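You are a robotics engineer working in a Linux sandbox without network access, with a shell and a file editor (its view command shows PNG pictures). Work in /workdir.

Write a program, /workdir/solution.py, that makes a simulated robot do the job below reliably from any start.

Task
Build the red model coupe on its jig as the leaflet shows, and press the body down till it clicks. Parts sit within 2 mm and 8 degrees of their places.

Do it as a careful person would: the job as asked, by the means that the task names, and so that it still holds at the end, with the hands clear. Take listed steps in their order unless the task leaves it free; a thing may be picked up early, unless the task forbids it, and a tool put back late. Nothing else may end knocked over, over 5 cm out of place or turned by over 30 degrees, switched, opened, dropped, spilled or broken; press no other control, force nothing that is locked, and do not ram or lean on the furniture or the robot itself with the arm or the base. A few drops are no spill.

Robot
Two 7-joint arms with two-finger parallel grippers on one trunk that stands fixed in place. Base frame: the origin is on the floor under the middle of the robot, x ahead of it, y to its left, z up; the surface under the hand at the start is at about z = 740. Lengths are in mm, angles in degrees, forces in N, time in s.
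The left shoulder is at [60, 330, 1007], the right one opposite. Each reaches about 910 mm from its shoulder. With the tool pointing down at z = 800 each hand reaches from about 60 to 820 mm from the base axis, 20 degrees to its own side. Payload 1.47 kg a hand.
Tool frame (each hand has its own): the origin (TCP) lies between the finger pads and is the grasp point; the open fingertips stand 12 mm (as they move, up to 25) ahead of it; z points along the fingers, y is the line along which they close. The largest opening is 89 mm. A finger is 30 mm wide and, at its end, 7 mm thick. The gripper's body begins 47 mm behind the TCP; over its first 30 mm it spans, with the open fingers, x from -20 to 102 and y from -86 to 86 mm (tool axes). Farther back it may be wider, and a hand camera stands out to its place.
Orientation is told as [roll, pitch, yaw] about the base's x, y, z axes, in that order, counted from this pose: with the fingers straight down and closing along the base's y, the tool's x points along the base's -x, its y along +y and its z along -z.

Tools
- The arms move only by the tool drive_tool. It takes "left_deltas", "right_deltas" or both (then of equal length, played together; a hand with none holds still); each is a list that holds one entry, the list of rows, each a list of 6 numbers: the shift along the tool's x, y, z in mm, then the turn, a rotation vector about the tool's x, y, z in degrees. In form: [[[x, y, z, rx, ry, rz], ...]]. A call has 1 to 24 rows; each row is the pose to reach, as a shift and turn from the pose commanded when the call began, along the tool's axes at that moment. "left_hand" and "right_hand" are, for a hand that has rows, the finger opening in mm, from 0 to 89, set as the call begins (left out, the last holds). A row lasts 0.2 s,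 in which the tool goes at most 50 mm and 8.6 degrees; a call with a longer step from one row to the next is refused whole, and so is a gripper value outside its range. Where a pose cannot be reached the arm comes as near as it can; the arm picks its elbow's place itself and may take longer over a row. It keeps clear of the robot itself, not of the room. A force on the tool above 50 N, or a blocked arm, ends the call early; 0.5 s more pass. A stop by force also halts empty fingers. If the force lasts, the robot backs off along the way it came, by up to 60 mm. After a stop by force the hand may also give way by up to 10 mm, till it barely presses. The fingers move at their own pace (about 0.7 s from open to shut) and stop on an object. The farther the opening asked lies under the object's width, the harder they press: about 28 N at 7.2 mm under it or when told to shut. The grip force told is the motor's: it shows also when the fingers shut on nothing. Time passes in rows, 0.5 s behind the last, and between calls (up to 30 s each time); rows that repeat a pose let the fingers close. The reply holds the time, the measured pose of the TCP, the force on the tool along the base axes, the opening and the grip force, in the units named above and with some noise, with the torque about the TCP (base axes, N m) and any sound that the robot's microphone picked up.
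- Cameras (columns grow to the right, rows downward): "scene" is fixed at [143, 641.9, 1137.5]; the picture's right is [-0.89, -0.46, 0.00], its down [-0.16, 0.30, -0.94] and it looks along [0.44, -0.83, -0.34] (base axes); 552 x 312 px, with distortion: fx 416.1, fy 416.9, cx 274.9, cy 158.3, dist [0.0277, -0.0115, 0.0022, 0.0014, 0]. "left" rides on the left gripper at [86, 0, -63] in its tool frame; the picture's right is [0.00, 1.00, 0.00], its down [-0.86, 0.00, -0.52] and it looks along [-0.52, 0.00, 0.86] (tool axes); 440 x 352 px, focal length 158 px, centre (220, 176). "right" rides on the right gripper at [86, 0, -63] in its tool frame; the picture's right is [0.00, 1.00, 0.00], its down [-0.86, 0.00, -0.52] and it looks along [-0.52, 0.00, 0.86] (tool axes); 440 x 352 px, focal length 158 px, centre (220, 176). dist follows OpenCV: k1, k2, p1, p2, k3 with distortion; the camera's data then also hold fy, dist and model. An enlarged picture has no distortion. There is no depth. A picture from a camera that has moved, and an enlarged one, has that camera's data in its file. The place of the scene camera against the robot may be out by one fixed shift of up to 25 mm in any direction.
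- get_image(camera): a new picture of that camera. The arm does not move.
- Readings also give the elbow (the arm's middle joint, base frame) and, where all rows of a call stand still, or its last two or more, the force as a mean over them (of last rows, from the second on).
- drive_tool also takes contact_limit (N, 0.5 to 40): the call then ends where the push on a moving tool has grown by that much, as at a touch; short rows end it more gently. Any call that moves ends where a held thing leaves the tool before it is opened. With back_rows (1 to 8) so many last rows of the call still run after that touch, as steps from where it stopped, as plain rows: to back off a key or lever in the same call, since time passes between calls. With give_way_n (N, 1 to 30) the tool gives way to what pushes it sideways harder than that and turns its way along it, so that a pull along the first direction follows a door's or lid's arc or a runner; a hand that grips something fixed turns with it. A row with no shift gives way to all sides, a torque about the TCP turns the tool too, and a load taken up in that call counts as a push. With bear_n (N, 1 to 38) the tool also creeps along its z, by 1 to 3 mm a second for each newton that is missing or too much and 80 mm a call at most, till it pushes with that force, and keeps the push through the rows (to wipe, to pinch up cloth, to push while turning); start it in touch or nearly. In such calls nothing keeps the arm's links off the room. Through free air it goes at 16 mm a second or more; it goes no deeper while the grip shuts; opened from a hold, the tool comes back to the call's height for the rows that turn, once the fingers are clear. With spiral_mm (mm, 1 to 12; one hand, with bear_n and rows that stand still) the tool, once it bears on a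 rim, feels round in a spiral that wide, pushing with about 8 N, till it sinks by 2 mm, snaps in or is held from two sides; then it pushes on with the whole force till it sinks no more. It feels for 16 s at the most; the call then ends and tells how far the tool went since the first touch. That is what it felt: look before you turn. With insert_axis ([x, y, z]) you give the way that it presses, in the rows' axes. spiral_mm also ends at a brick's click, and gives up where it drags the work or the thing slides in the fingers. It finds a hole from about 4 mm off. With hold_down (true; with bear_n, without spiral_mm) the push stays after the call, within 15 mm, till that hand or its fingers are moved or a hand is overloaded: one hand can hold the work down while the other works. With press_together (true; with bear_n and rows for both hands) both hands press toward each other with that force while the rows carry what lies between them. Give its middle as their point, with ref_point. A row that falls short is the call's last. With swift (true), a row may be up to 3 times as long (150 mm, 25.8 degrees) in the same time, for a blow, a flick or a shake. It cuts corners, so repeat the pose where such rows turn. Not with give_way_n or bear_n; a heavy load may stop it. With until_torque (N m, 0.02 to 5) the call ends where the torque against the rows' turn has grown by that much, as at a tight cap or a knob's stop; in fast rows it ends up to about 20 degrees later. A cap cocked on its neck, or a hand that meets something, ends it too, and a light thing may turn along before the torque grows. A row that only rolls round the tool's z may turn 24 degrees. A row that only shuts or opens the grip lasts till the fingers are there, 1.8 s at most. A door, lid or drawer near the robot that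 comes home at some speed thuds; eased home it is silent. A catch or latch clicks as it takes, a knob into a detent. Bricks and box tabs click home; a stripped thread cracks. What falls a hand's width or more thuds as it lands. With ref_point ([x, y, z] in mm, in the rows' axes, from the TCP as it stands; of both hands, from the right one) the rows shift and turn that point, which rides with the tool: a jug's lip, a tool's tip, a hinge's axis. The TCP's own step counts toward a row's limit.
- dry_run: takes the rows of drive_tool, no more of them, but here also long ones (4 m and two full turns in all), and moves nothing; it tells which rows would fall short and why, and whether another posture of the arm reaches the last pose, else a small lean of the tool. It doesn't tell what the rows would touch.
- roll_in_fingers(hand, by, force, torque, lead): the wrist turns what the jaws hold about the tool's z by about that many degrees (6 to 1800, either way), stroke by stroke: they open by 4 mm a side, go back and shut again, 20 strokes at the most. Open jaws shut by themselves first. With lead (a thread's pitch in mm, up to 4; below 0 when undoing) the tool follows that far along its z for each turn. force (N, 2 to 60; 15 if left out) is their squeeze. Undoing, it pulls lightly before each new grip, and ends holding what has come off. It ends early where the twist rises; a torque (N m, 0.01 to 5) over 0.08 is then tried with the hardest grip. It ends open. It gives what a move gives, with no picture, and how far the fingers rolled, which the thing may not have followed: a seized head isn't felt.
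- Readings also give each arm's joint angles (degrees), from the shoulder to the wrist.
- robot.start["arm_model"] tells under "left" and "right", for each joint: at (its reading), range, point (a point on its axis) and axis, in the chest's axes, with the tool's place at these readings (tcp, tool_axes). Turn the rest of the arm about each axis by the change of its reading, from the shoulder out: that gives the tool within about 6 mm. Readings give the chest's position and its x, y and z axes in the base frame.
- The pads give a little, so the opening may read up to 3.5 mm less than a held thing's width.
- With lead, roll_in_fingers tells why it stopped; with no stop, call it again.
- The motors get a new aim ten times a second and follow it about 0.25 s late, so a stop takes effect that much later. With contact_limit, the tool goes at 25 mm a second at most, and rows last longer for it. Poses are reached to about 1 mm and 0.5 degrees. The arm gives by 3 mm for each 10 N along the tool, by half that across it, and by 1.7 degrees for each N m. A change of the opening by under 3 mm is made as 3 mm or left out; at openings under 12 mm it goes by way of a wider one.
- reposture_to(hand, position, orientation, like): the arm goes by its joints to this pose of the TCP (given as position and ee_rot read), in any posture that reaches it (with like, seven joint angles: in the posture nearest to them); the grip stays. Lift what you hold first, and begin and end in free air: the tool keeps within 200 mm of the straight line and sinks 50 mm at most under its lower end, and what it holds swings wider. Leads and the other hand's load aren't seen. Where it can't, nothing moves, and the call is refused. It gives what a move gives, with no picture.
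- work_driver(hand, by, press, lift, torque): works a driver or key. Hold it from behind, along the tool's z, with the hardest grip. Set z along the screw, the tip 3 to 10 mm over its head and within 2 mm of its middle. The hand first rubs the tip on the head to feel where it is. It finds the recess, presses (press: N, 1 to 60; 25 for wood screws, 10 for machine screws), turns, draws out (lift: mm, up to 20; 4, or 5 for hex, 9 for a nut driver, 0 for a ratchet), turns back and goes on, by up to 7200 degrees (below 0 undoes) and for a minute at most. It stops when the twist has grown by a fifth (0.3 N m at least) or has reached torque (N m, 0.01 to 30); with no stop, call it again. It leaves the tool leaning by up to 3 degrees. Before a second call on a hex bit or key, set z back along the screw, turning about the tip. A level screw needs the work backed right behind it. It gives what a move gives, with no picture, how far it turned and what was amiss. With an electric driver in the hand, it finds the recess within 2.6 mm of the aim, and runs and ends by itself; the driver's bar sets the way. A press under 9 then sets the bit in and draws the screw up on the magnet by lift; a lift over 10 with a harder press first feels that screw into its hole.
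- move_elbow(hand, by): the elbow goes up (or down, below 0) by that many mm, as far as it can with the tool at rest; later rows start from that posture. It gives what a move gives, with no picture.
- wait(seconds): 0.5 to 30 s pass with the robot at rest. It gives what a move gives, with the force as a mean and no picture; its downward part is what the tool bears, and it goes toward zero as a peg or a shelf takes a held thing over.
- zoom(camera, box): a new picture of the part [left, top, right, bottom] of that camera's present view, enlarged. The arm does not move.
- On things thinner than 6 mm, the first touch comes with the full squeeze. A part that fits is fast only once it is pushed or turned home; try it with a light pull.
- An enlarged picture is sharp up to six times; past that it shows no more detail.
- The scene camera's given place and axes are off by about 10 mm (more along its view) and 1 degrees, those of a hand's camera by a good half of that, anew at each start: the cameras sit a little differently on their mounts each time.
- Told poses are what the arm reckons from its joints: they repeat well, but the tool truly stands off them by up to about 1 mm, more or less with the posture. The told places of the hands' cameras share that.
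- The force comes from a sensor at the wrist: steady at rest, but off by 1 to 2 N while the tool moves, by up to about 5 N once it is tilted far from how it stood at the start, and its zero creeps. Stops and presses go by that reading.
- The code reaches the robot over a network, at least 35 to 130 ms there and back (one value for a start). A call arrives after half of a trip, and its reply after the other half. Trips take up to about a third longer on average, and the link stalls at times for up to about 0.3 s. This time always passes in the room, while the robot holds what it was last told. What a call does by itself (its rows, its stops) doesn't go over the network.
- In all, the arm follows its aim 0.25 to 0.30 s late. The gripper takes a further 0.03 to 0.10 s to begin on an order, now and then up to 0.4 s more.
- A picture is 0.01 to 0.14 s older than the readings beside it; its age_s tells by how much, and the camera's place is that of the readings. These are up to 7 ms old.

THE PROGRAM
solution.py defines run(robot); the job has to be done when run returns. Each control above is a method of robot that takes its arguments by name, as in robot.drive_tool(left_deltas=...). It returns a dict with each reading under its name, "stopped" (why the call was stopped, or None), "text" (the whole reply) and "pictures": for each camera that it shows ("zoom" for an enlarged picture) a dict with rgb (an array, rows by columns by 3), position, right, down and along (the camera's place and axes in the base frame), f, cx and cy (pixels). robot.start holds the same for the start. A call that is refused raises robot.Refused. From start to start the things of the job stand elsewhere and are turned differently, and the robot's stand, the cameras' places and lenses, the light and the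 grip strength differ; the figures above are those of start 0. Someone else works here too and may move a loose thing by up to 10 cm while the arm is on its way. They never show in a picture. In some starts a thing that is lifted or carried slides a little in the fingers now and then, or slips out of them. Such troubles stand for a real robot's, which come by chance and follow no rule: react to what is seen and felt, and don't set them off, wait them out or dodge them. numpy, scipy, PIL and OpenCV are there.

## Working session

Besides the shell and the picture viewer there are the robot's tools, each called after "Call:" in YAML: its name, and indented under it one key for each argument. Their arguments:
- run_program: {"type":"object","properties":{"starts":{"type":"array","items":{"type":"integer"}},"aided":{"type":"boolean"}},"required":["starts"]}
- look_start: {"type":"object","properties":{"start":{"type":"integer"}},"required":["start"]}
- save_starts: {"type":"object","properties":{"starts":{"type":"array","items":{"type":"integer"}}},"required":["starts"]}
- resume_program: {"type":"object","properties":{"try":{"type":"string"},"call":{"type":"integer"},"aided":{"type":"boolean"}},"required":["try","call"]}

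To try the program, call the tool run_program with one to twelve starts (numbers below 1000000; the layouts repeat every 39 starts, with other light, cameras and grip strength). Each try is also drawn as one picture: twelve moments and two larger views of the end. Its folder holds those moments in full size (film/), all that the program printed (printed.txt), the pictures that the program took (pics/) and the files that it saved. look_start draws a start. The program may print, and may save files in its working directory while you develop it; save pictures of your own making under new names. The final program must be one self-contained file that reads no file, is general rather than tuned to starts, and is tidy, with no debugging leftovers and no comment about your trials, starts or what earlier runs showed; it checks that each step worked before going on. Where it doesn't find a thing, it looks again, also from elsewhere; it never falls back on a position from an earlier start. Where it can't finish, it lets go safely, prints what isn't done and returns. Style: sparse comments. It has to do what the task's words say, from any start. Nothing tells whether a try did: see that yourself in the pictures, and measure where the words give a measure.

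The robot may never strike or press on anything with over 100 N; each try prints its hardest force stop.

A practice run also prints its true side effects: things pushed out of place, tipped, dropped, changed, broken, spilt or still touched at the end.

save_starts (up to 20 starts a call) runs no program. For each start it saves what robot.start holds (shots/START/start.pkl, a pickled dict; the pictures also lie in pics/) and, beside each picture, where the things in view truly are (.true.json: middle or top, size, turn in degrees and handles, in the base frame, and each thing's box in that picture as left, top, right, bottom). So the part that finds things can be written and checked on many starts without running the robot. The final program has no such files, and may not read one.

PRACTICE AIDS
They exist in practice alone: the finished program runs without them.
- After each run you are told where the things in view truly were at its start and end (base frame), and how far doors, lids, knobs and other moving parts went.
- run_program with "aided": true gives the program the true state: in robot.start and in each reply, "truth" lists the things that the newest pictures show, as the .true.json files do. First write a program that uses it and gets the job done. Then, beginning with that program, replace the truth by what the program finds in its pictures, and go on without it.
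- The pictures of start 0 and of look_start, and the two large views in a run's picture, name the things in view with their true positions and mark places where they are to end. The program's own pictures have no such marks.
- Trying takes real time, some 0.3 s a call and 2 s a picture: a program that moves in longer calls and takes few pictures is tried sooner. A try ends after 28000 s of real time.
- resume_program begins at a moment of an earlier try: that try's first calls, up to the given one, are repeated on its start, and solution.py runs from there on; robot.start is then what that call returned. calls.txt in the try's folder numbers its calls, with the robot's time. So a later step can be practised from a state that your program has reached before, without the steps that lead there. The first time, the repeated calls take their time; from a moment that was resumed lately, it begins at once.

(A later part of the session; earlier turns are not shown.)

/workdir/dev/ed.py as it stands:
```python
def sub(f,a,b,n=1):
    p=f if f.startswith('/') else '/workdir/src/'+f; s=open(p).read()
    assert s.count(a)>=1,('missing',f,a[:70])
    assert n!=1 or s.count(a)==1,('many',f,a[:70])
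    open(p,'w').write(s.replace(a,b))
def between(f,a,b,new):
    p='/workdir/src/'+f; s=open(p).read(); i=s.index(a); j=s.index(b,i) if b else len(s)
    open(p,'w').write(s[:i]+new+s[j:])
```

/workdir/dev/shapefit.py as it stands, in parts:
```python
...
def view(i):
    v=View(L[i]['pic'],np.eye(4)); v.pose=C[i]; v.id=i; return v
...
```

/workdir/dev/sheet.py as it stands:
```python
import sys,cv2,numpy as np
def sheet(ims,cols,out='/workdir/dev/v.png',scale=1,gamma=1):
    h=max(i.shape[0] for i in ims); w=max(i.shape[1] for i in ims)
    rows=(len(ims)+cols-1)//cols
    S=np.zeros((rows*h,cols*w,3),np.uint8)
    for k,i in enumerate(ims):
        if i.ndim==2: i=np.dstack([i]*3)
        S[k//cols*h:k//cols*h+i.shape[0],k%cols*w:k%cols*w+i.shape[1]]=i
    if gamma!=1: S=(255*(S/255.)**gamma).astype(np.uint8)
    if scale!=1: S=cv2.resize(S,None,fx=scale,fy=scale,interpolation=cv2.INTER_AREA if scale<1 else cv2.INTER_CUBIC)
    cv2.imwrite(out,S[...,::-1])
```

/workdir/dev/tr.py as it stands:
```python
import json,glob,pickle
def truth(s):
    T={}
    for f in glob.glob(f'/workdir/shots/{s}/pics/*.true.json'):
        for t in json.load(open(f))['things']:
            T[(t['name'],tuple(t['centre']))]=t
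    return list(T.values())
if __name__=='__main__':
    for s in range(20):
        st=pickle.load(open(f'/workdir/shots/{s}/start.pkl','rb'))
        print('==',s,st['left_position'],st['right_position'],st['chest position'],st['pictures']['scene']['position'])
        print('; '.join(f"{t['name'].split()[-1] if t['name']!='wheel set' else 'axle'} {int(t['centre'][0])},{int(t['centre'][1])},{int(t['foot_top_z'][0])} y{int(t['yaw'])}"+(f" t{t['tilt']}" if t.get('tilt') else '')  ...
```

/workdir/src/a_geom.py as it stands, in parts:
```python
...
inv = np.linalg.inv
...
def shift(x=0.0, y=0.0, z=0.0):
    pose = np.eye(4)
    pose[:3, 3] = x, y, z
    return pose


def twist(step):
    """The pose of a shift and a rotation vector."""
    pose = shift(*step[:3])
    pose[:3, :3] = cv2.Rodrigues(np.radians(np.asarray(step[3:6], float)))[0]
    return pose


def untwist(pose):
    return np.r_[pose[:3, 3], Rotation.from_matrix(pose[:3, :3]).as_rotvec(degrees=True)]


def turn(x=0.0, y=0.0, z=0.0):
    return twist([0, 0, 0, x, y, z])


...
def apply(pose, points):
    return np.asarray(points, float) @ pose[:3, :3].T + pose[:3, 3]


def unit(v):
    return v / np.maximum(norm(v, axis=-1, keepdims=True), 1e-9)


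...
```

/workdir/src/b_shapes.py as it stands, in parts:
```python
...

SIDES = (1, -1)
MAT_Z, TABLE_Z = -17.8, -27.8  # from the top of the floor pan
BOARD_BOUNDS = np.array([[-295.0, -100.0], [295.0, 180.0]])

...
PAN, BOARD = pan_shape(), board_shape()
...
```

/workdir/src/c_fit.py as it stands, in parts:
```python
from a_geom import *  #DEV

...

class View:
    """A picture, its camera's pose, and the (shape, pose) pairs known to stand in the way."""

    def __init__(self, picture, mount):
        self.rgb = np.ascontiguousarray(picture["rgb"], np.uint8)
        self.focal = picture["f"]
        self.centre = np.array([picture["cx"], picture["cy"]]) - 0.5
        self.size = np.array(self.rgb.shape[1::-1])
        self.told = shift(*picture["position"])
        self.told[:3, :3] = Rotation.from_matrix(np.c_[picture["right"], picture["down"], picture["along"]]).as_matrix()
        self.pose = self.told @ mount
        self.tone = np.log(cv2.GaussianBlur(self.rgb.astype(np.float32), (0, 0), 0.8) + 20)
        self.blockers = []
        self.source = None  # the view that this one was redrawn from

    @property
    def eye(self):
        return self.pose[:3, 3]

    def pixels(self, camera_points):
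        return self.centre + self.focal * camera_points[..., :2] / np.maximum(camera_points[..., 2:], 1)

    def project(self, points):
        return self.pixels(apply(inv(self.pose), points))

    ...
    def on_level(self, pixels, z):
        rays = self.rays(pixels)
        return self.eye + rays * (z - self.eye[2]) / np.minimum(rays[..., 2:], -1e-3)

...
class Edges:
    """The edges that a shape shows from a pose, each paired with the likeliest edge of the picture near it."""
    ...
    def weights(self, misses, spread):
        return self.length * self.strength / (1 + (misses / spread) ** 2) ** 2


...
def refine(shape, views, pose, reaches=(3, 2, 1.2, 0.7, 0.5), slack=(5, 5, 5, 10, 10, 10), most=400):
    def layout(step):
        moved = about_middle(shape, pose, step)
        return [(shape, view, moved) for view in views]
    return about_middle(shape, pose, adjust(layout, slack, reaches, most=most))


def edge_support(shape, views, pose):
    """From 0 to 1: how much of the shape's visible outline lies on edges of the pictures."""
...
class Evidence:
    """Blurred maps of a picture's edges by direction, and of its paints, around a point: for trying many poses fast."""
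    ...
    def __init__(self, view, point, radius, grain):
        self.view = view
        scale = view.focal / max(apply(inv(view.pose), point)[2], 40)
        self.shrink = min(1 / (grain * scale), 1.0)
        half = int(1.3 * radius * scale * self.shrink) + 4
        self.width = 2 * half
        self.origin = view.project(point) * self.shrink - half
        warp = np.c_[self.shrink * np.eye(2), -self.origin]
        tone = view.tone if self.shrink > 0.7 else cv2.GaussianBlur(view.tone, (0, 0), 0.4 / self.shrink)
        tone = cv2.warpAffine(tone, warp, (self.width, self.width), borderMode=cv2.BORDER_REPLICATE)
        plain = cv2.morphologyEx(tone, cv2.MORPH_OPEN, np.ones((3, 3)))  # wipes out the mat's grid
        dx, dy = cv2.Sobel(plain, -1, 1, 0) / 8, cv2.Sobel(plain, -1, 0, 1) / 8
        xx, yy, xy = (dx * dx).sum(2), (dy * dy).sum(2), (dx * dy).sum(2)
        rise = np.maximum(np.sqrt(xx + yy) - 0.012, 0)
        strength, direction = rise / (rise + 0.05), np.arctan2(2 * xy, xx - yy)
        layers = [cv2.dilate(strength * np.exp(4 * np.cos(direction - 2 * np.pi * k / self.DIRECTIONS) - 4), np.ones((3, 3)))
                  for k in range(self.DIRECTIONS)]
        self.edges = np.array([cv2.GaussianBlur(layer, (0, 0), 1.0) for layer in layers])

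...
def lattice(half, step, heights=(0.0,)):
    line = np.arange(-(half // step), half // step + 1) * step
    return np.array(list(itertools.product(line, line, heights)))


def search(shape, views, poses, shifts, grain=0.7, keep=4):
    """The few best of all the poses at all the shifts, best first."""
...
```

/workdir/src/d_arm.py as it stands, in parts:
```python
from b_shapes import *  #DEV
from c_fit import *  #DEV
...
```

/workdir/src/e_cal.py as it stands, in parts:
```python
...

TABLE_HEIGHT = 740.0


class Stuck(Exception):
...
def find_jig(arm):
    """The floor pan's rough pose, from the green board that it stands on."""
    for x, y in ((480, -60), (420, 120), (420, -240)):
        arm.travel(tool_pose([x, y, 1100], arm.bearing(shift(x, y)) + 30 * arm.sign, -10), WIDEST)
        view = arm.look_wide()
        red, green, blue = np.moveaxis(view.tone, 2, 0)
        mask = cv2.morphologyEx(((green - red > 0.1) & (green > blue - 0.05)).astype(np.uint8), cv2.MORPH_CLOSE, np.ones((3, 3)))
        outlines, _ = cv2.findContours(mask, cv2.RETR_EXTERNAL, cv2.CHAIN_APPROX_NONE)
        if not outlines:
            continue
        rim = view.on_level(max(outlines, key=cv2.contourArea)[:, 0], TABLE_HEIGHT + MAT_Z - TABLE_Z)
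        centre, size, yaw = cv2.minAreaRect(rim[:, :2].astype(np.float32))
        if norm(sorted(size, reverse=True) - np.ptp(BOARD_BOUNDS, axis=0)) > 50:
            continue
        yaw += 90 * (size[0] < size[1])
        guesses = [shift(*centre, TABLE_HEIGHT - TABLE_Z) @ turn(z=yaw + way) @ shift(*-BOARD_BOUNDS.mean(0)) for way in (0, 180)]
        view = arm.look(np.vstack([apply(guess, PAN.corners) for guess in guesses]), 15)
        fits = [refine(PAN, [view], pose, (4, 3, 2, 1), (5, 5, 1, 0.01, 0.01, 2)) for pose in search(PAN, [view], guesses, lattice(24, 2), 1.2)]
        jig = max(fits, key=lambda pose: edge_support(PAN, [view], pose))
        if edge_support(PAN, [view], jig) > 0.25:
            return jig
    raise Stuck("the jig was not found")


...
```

View /workdir/dev/v.png

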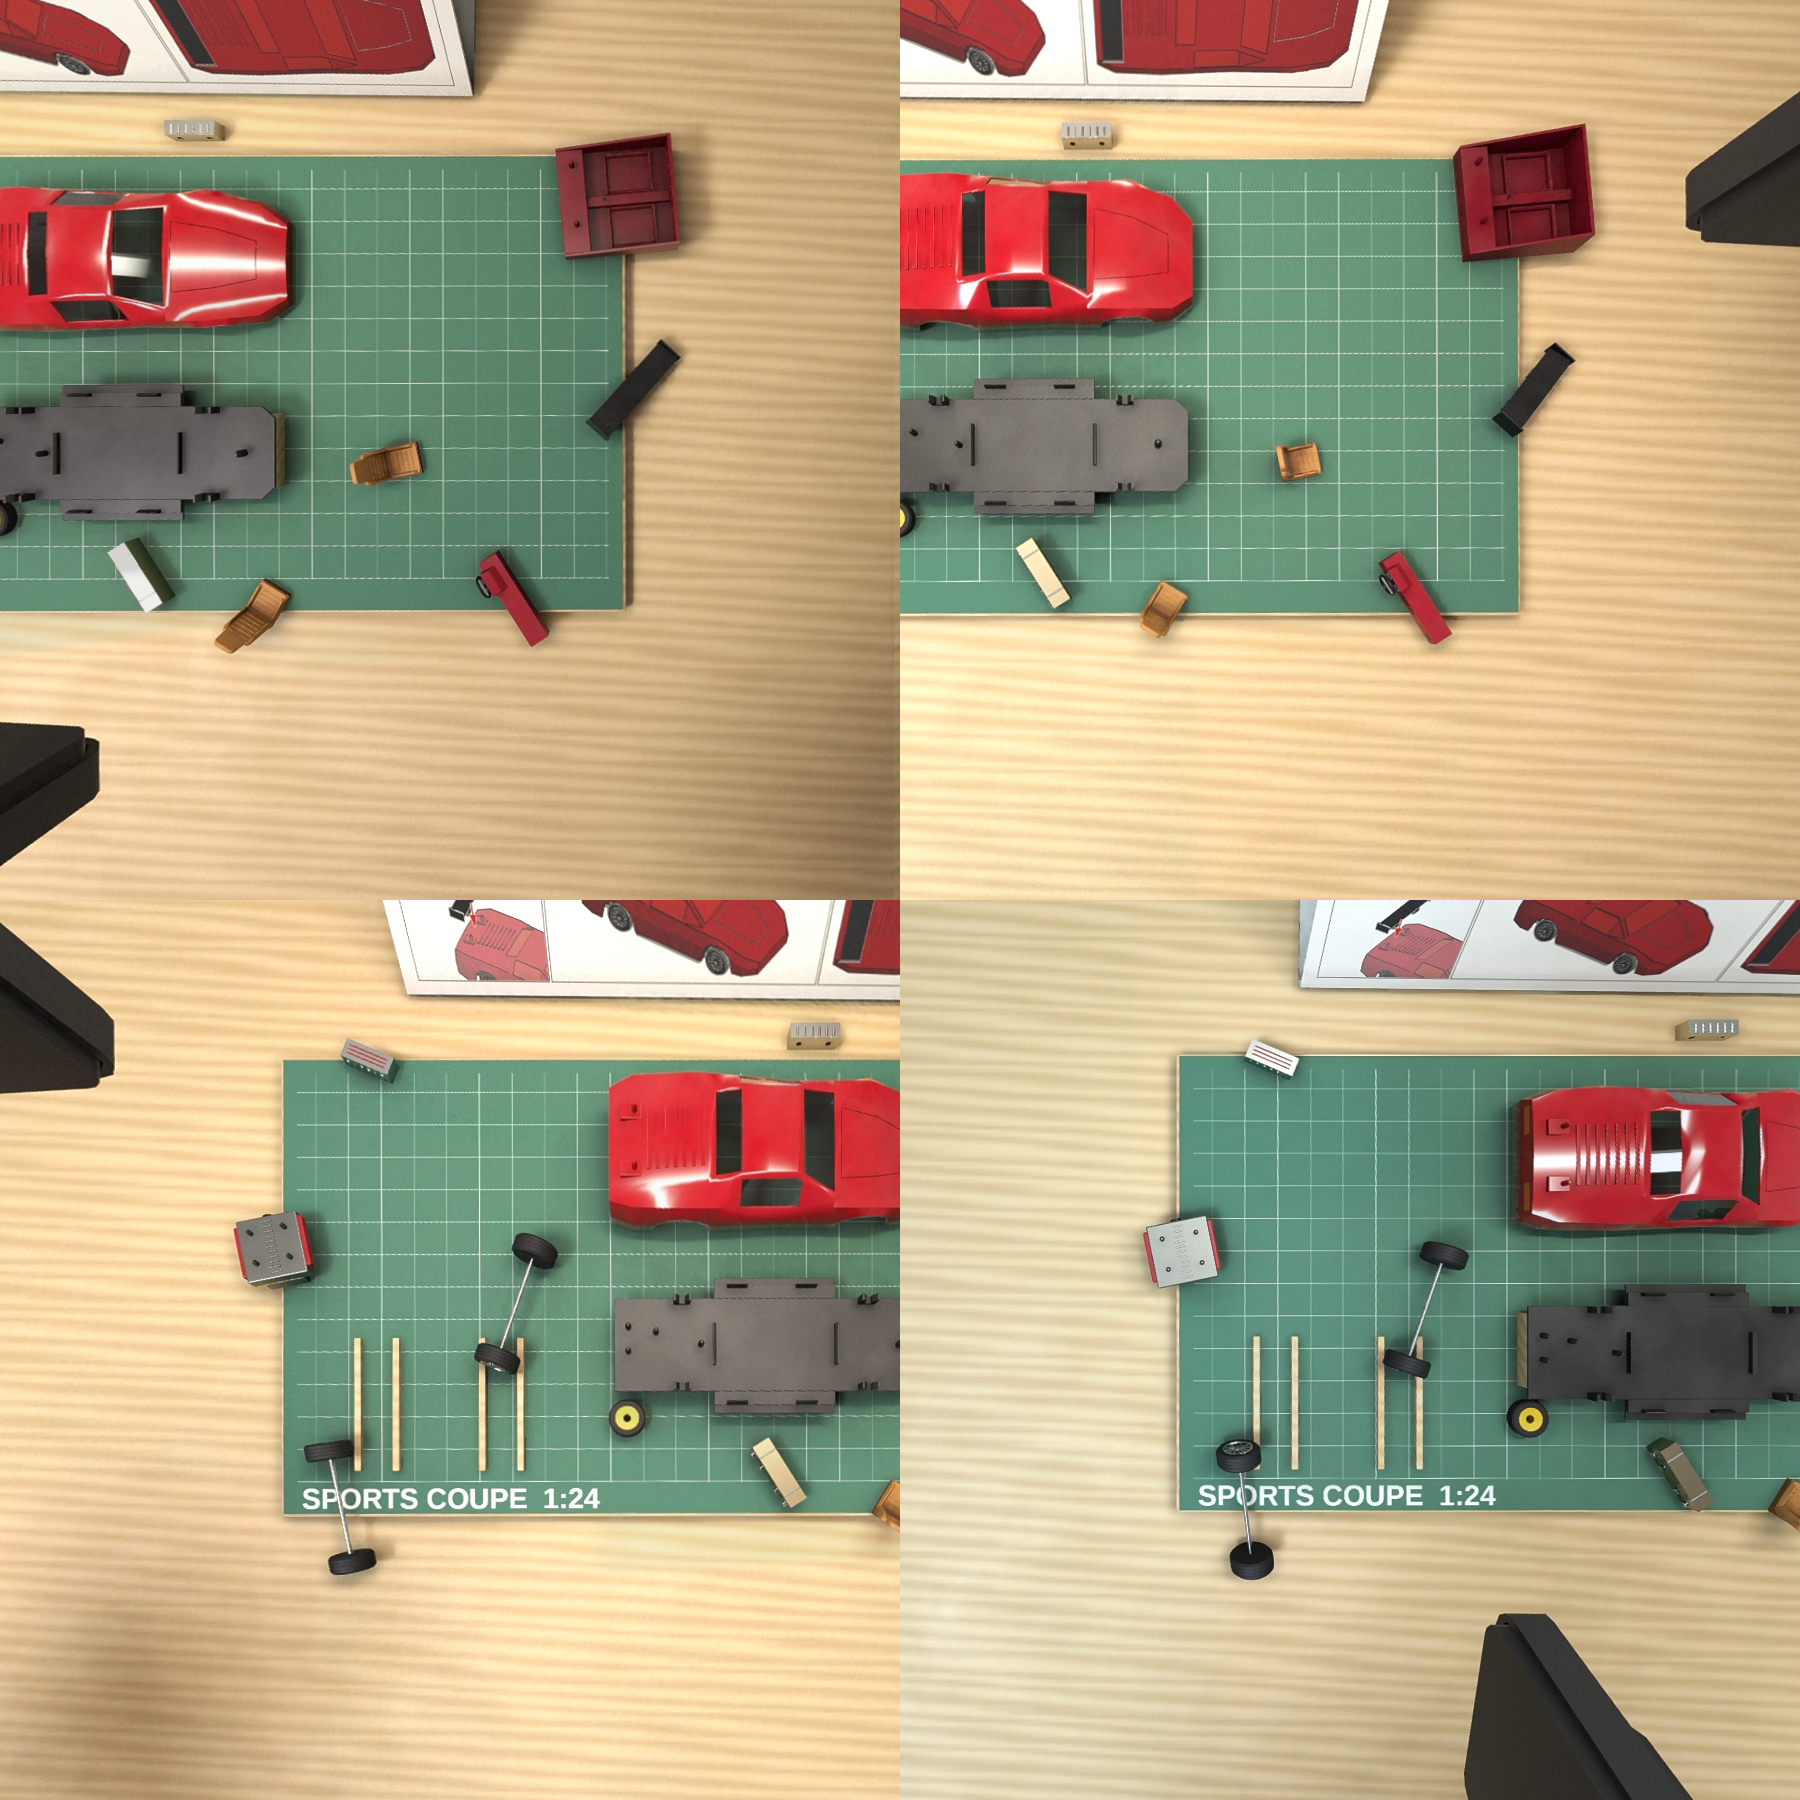

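```bash
cd /workdir; ls runs/007_start11/pics; cat runs/007_start11/printed.txt; cat runs/007_start11/pics/*2*zoom*.json | head -30; python3 - <<'E'
import sys,glob,cv2
sys.path[:0]=['/workdir/src','/workdir/dev']
from sheet import *
ims=[cv2.imread(f)[...,::-1] for f in sorted(glob.glob('runs/007_start11/pics/*zoom*.png'))]
sheet(ims,4,scale=.7)
E
```

```text
000_left.json
000_left.png
000_right.json
000_right.png
000_scene.json
000_scene.png
003_zoom.json
003_zoom.png
004_zoom.json
004_zoom.png
007_zoom.json
007_zoom.png
008_zoom.json
008_zoom.png
009_zoom.json
009_zoom.png
011_zoom.json
011_zoom.png
012_zoom.json
012_zoom.png
013_zoom.json
013_zoom.png
016_zoom.json
016_zoom.png
017_zoom.json
017_zoom.png
018_zoom.json
018_zoom.png
rough [ 618.1 -147.2  768.7    0.    -0.   -91.1]
cal right [-0.1 -1.7 -1.7 -1.8  0.5 -0.9] 0.25 0.09 0.5
Traceback (most recent call last):
  File "solution.py", line 783, in run
    jig=calibrate(right,jig); print('jig',untwist(jig).round(2))
                                          ~~~~~~~^^^^^
  File "solution.py", line 31, in untwist
    return np.r_[pose[:3, 3], Rotation.from_matrix(pose[:3, :3]).as_rotvec(degrees=True)]
                 ~~~~^^^^^^^
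TypeError: 'NoneType' object is not subscriptable
{"position": [576.9, -31.8, 914.2], "right": [0.9412, 0.338, 0.0064], "down": [0.207, -0.5913, 0.7795], "along": [0.2671, -0.7322, -0.6264], "f": 388.8, "cx": 157.3, "cy": 378.8, "age_s": 0.021}
```

View /workdir/dev/v.png

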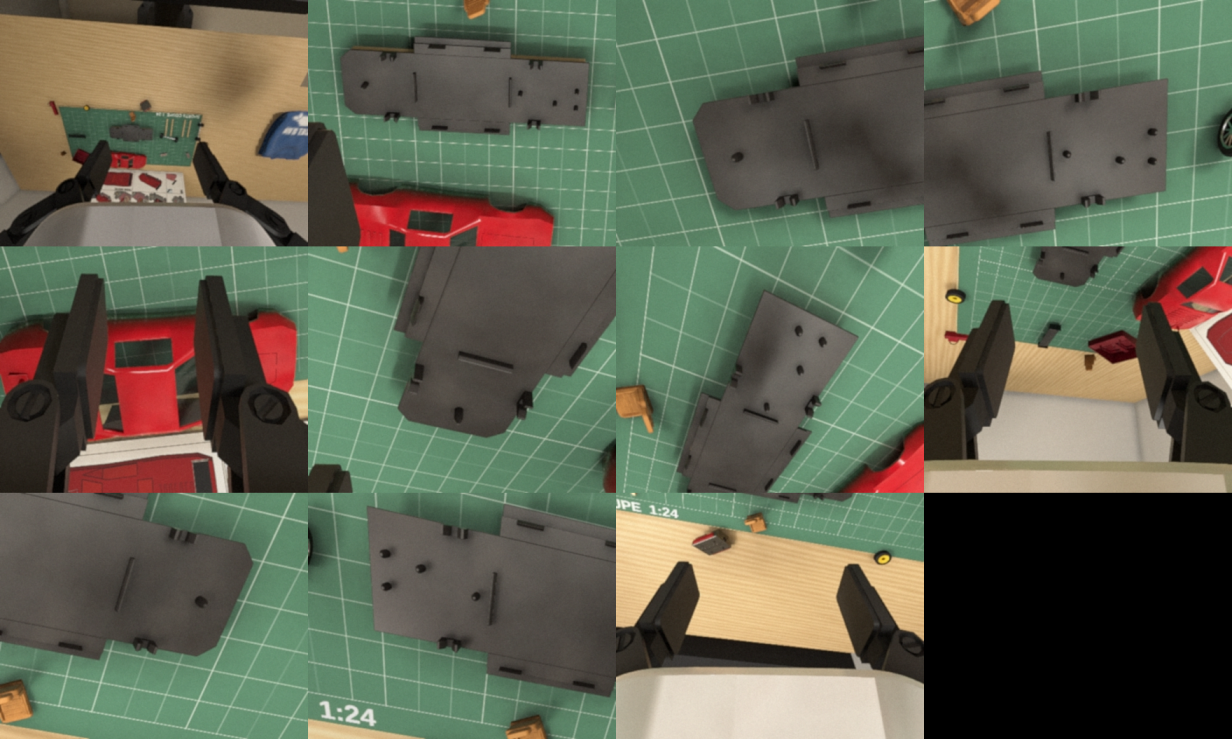

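```bash
cd /workdir; python3 - <<'E'
import sys,json
sys.path[:0]=['/workdir/dev']
from tr import *
for t in truth(7):
    if t.get('tilt') or 'pan' in t['name']: print(t)
E
cat runs/007_start11/calls.txt | head -20; ls runs/007_start11; df -h /workdir | tail -1; free -g | head -2
```

```text
{'name': 'wheel set', 'centre': [552.0, 113.0, 763.0], 'size': [26.0, 77.0, 26.0], 'yaw': -35.0, 'tilt': 7, 'foot_top_z': [748.0, 777.0], 'box': [178, 171, 212, 197]}
{'name': 'intake plenum', 'centre': [827.0, -130.0, 745.0], 'size': [30.0, 11.0, 9.0], 'yaw': -79.0, 'tilt': 90, 'foot_top_z': [740.0, 751.0]}
{'name': 'tan bucket seat', 'centre': [744.0, -400.0, 752.0], 'size': [30.0, 19.0, 32.0], 'yaw': -173.0, 'tilt': 78, 'foot_top_z': [734.0, 770.0], 'box': [17, 228, 34, 235]}
{'name': 'cockpit dashboard', 'centre': [540.0, -402.0, 755.0], 'size': [18.0, 58.0, 15.0], 'yaw': -24.0, 'tilt': 14, 'foot_top_z': [740.0, 769.0]}
{'name': 'rear wing', 'centre': [511.0, -223.0, 752.0], 'size': [17.0, 68.0, 13.0], 'yaw': 82.0, 'tilt': 15, 'foot_top_z': [736.0, 767.0], 'box': [33, 149, 50, 181]}
{'name': 'black floor pan', 'centre': [630.0, -95.0, 769.0], 'size': [182.0, 79.0, 15.0], 'yaw': -90.0, 'tilt': 0, 'foot_top_z': [762.0, 777.0], 'box': [75, 197, 153, 221]}
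1 2.6 s drive_tool
2 4.7 s drive_tool
3 4.8 s zoom
4 5.0 s zoom
5 7.5 s drive_tool
6 7.6 s zoom
7 7.8 s zoom
8 7.9 s zoom
9 10.8 s drive_tool
10 10.9 s zoom
11 11.0 s zoom
12 11.2 s zoom
13 15.1 s drive_tool
14 15.2 s zoom
15 15.3 s zoom
16 15.4 s zoom
calls.txt
film
film.png
pics
printed.txt
solution.py
/dev/vda        252G  1.9G   80G   3% /
               total        used        free      shared  buff/cache   available
Mem:               3           0           3           0           0           3
```

```bash
cd /workdir; cat > dev/x_rec.py <<'E'
import pickle as _pk, time as _tm
class _Rec:
    def __init__(s,r):
        s.r=r; s.start=r.start; s.Refused=r.Refused; s.f=open('calls.pkl','wb'); s.n=0; s.put('start',{},r.start)
    def put(s,name,kw,rep):
        rep=dict(rep); rep['pictures']={k:{a:b for a,b in p.items() if a!='rgb'} for k,p in rep.get('pictures',{}).items()}
        _pk.dump((name,kw,rep),s.f); s.f.flush()
    def __getattr__(s,name):
        def call(**kw):
            s.n+=1; CALLS[0]=s.n
            try: rep=getattr(s.r,name)(**kw)
            except s.Refused as e:
                s.put(name,kw,dict(refused=str(e))); raise
            s.put(name,kw,rep); return rep
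        return call
CALLS=[0]
_run=run
def run(robot):
    np.set_printoptions(suppress=True,linewidth=200,legacy='1.25')
    _run(robot if hasattr(robot,'replay') else _Rec(robot))
E
cat > dev/replay.py <<'E'
import sys,pickle,glob,cv2,json,numpy as np
sys.path[:0]=['/workdir/src','/workdir/dev']
np.set_printoptions(suppress=True,linewidth=200,legacy='1.25')
from sheet import sheet
def load(run):
    L=[]; f=open(f'/workdir/runs/{run}/calls.pkl','rb')
    try:
        while 1: L.append(pickle.load(f))
    except EOFError: return L
class End(BaseException): pass
class Replay:
    replay=True
    class Refused(Exception): pass
    def __init__(s,run,stop=None):
        s.run=run; s.L=load(run)[:stop]; s.n=0; s.start=s.get(0)
    def get(s,n):
        rep=dict(s.L[n][2])
        rep['pictures']={k:dict(p,rgb=cv2.imread(f'/workdir/runs/{s.run}/pics/{n:03d}_{k}.png')[...,::-1]) for k,p in rep['pictures'].items()}
        return rep
    def __getattr__(s,name):
        def call(**kw):
            s.n+=1
            if s.n>=len(s.L) or s.L[s.n][0]!=name: raise End(s.n,name)
            if 'refused' in s.L[s.n][2]: raise s.Refused(s.L[s.n][2]['refused'])
            return s.get(s.n)
        return call
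E
cat > dev/t2.py <<'E'
from replay import *
from e_cal import *
def V(n):
    p=json.load(open(f'runs/007_start11/pics/{n:03d}_zoom.json')); p['rgb']=cv2.imread(f'runs/007_start11/pics/{n:03d}_zoom.png')[...,::-1]; return View(p,np.eye(4))
jig=twist([618.1,-147.2,768.7,0,0,-91.1])
for a in (7,11,16):
    pair=[V(a),V(a+1)]
    for R,yy in((15,(-1.5,0,1.5)),(30,(-4.5,-3,-1.5,0,1.5,3,4.5))):
        guesses = [shift(*along * unit(pair[0].eye - jig[:3, 3])) @ jig @ turn(z=yaw) for along in range(-R, R+1, 3) for yaw in yy]
        for pose in search(PAN, pair, guesses, lattice(24 if R==15 else 36, 1.5), 0.9, 3):
            t=refine(PAN, pair, pose, (2.5, 2, 1, 0.6), (5, 5, 5, 1, 1, 2))
            print(a,R,untwist(pose).round(1),untwist(t).round(1),edge_support(PAN,pair,t).round(2))
E
PYTHONPATH=dev python3 dev/t2.py
```

```text
Traceback (most recent call last):
  File "/workdir/dev/t2.py", line 1, in <module>
    from replay import *
  File "/workdir/dev/replay.py", line 1, in <module>
    import sys,pickle,glob,cv2,json,numpy as np
ModuleNotFoundError: No module named 'cv2'
```

```bash
cd /workdir; echo $PYTHONPATH; python3 dev/t2.py
```

```text
7 15 [ 628.4 -144.5  753.8   -0.    -0.   -91.1] [ 627.8 -144.5  757.2    0.     0.5  -91.1] 0.45
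7 15 [ 628.1 -144.4  756.7   -0.    -0.   -91.1] [ 627.8 -144.5  757.2    0.     0.5  -91.1] 0.45
7 15 [ 628.4 -144.5  753.8    0.     0.   -89.6] [ 627.8 -144.5  757.2    0.     0.5  -91.1] 0.45
7 30 [ 628.7 -144.5  750.8   -0.    -0.   -91.1] [ 627.8 -144.5  757.2    0.     0.5  -91.1] 0.45
7 30 [ 628.4 -144.5  753.8   -0.    -0.   -91.1] [ 627.8 -144.5  757.2    0.     0.5  -91.1] 0.45
7 30 [ 628.1 -144.4  756.7   -0.    -0.   -91.1] [ 627.8 -144.5  757.2    0.     0.5  -91.1] 0.45
11 15 [ 628.4 -141.8  764.1   -0.    -0.   -92.6] [ 628.7 -141.4  764.4   -0.6    2.9  -91.7] 0.29
11 15 [ 629.  -142.2  761.8   -0.    -0.   -92.6] [ 629.8 -141.5  762.7    0.3    2.1  -91.3] 0.31
11 15 [ 631.2 -144.   759.5   -0.    -0.   -92.6] [ 630.5 -145.   758.8   -0.3    1.4  -91.3] 0.35
11 30 [ 628.4 -141.8  764.1   -0.    -0.   -92.6] [ 628.7 -141.4  764.4   -0.6    2.9  -91.7] 0.29
11 30 [ 629.  -142.2  761.8   -0.    -0.   -92.6] [ 629.8 -141.5  762.7    0.3    2.1  -91.3] 0.31
11 30 [ 629.  -142.2  761.8   -0.    -0.   -94.1] [ 629.2 -141.2  762.7    1.4    0.7  -92.2] 0.26
16 15 [ 634.6 -144.2  768.7   -0.    -0.   -91.1] [ 635.2 -143.9  766.1    1.2   -0.3  -91.2] 0.25
16 15 [ 634.6 -144.2  768.7   -0.    -0.   -92.6] [ 633.9 -143.9  766.3   -0.5    1.6  -93. ] 0.13
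16 15 [ 635.4 -144.1  771.6   -0.    -0.   -91.1] [ 636.6 -144.5  770.     0.7   -1.3  -90.6] 0.22
16 30 [ 634.6 -144.2  768.7   -0.    -0.   -91.1] [ 635.2 -143.9  766.1    1.2   -0.3  -91.2] 0.25
16 30 [ 634.6 -144.2  768.7   -0.    -0.   -92.6] [ 633.9 -143.9  766.3   -0.5    1.6  -93. ] 0.13
16 30 [ 635.4 -144.1  771.6   -0.    -0.   -91.1] [ 636.6 -144.5  770.     0.7   -1.3  -90.6] 0.22
```

```bash
cd /workdir; cat >> dev/replay.py <<'E'
def overlay(v,items,gamma=.7,s=1,flip=False,text=None):
    from c_fit import Edges,apply
    im=(255*(v.rgb/255.)**gamma).astype('u1'); im=cv2.resize(im,None,fx=s,fy=s,interpolation=cv2.INTER_CUBIC)
    for sh,T in items:
        e=Edges(sh,v,T,.6,3000); px=(v.project(apply(T,e.points))+.5)*s-.5
        ok=e.weights(e.offset,max(.6*e.scale,2))/np.maximum(e.length,1e-3)>.2
        for q,o in zip(px,ok): im[int(round(q[1])):int(round(q[1]))+1+(s>1.4),int(round(q[0])):int(round(q[0]))+1+(s>1.4)]=(0,255,255) if o else (255,0,255)
    im=np.ascontiguousarray(im[::-1,::-1]) if flip else im
    if text: cv2.putText(im,text,(3,14),0,.5,(0,0,0),3); cv2.putText(im,text,(3,14),0,.5,(255,255,0),1)
    return im
E
cat > dev/t2.py <<'E'
from replay import *
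from e_cal import *
def V(n):
    p=json.load(open(f'runs/007_start11/pics/{n:03d}_zoom.json')); p['rgb']=cv2.imread(f'runs/007_start11/pics/{n:03d}_zoom.png')[...,::-1]; return View(p,np.eye(4))
jig=twist([618.1,-147.2,768.7,0,0,-91.1]); ims=[]
for a in (7,11,16):
    pair=[V(a),V(a+1)]; R=30
    guesses = [shift(*along * unit(pair[0].eye - jig[:3, 3])) @ jig @ turn(z=yaw) for along in range(-R, R+1, 3) for yaw in (-1.5,0,1.5)]
    for pose in search(PAN, pair, guesses, lattice(24, 1.5), 0.9, 1):
        t=refine(PAN, pair, pose, (4,4,3,3,2.5, 2, 1, 0.6), (15, 15, 15, 3, 3, 3))
        print(a,R,untwist(pose).round(1),untwist(t).round(1),edge_support(PAN,pair,t).round(2))
        ims+=[overlay(v,[(PAN,t)]) for v in pair]
        E=Evidence(pair[0],jig[:3,3],130,.9); ims.append(cv2.resize((E.edges.max(0)*255).astype('u1'),(352,352)))
sheet(ims,3)
E
python3 dev/t2.py
```

```text
7 30 [ 628.7 -144.5  750.8   -0.    -0.   -91.1] [ 627.8 -144.5  757.2    0.     0.6  -91.1] 0.45
11 30 [ 628.4 -141.8  764.1   -0.    -0.   -92.6] [ 629.9 -141.1  764.3    1.8    2.2  -90.8] 0.36
16 30 [ 634.6 -144.2  768.7   -0.    -0.   -91.1] [ 632.3 -144.2  759.6    1.2   -3.1  -90.9] 0.39
```

View /workdir/dev/v.png

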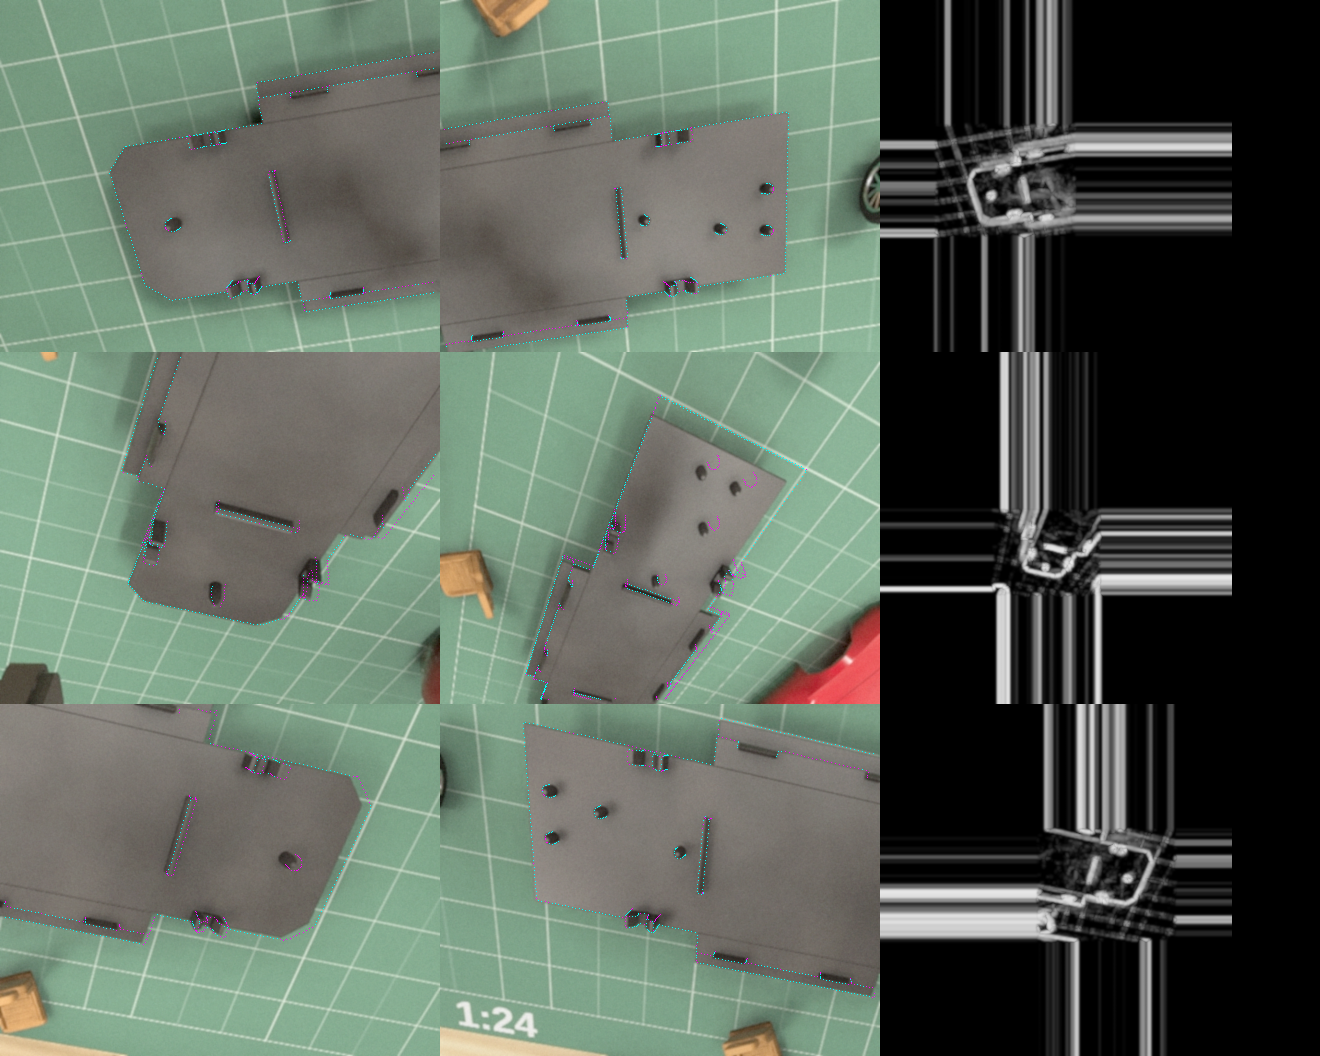

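```bash
cd /workdir; cat > dev/e.py <<'E'
from ed import *
sub('c_fit.py','from a_geom import *  #DEV','from b_shapes import *  #DEV')
sub('c_fit.py','''        self.tone = np.log(cv2.GaussianBlur(self.rgb.astype(np.float32), (0, 0), 0.8) + 20)
''','''        self.tone = self._without_grid(np.log(cv2.GaussianBlur(self.rgb.astype(np.float32), (0, 0), 0.8) + 20))
''')
sub('c_fit.py','''    @property
    def eye(self):''','''    def _without_grid(self, tone):
        """Wipes the thin bright lines off the green mat."""
        depth = apply(inv(self.pose), self.on_level(self.size / 2, TABLE_HEIGHT))[2]
        width = 2 * int(0.6 * self.focal / max(depth, 100) + 2) + 1
        plain = cv2.morphologyEx(tone, cv2.MORPH_OPEN, disc(width))
        return np.where(greenish(plain)[..., None], plain, tone)

    @property
    def eye(self):''')
sub('c_fit.py','''class View:''','''def disc(width):
    return cv2.getStructuringElement(cv2.MORPH_ELLIPSE, (width, width))


def greenish(tone):
    return (tone[..., 1] > tone[..., 0] + 0.1) & (tone[..., 1] > tone[..., 2] - 0.05)


class View:''')
sub('e_cal.py','''TABLE_HEIGHT = 740.0

''','')
sub('b_shapes.py','SIDES = (1, -1)\n','SIDES = (1, -1)\nTABLE_HEIGHT = 740.0\n')
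sub('e_cal.py','''        red, green, blue = np.moveaxis(view.tone, 2, 0)
''','')
sub('e_cal.py','((green - red > 0.1) & (green > blue - 0.05)).astype','greenish(view.tone).astype')
sub('c_fit.py','''        plain = cv2.morphologyEx(tone, cv2.MORPH_OPEN, np.ones((3, 3)))  # wipes out the mat's grid
        dx, dy = cv2.Sobel(plain, -1, 1, 0) / 8, cv2.Sobel(plain, -1, 0, 1) / 8
''','''        dx, dy = cv2.Sobel(tone, -1, 1, 0) / 8, cv2.Sobel(tone, -1, 0, 1) / 8
''')
E
python3 dev/e.py; python3 dev/t2.py
```

```text
7 30 [ 628.7 -144.5  750.8   -0.    -0.   -91.1] [ 627.8 -144.6  757.1    0.     0.6  -91.1] 0.45
11 30 [ 628.4 -141.8  764.1   -0.    -0.   -92.6] [ 630.5 -142.5  759.5   -1.8    2.1  -91.2] 0.32
16 30 [ 634.6 -144.2  768.7   -0.    -0.   -91.1] [ 631.9 -143.9  757.     0.8   -0.7  -91. ] 0.51
```

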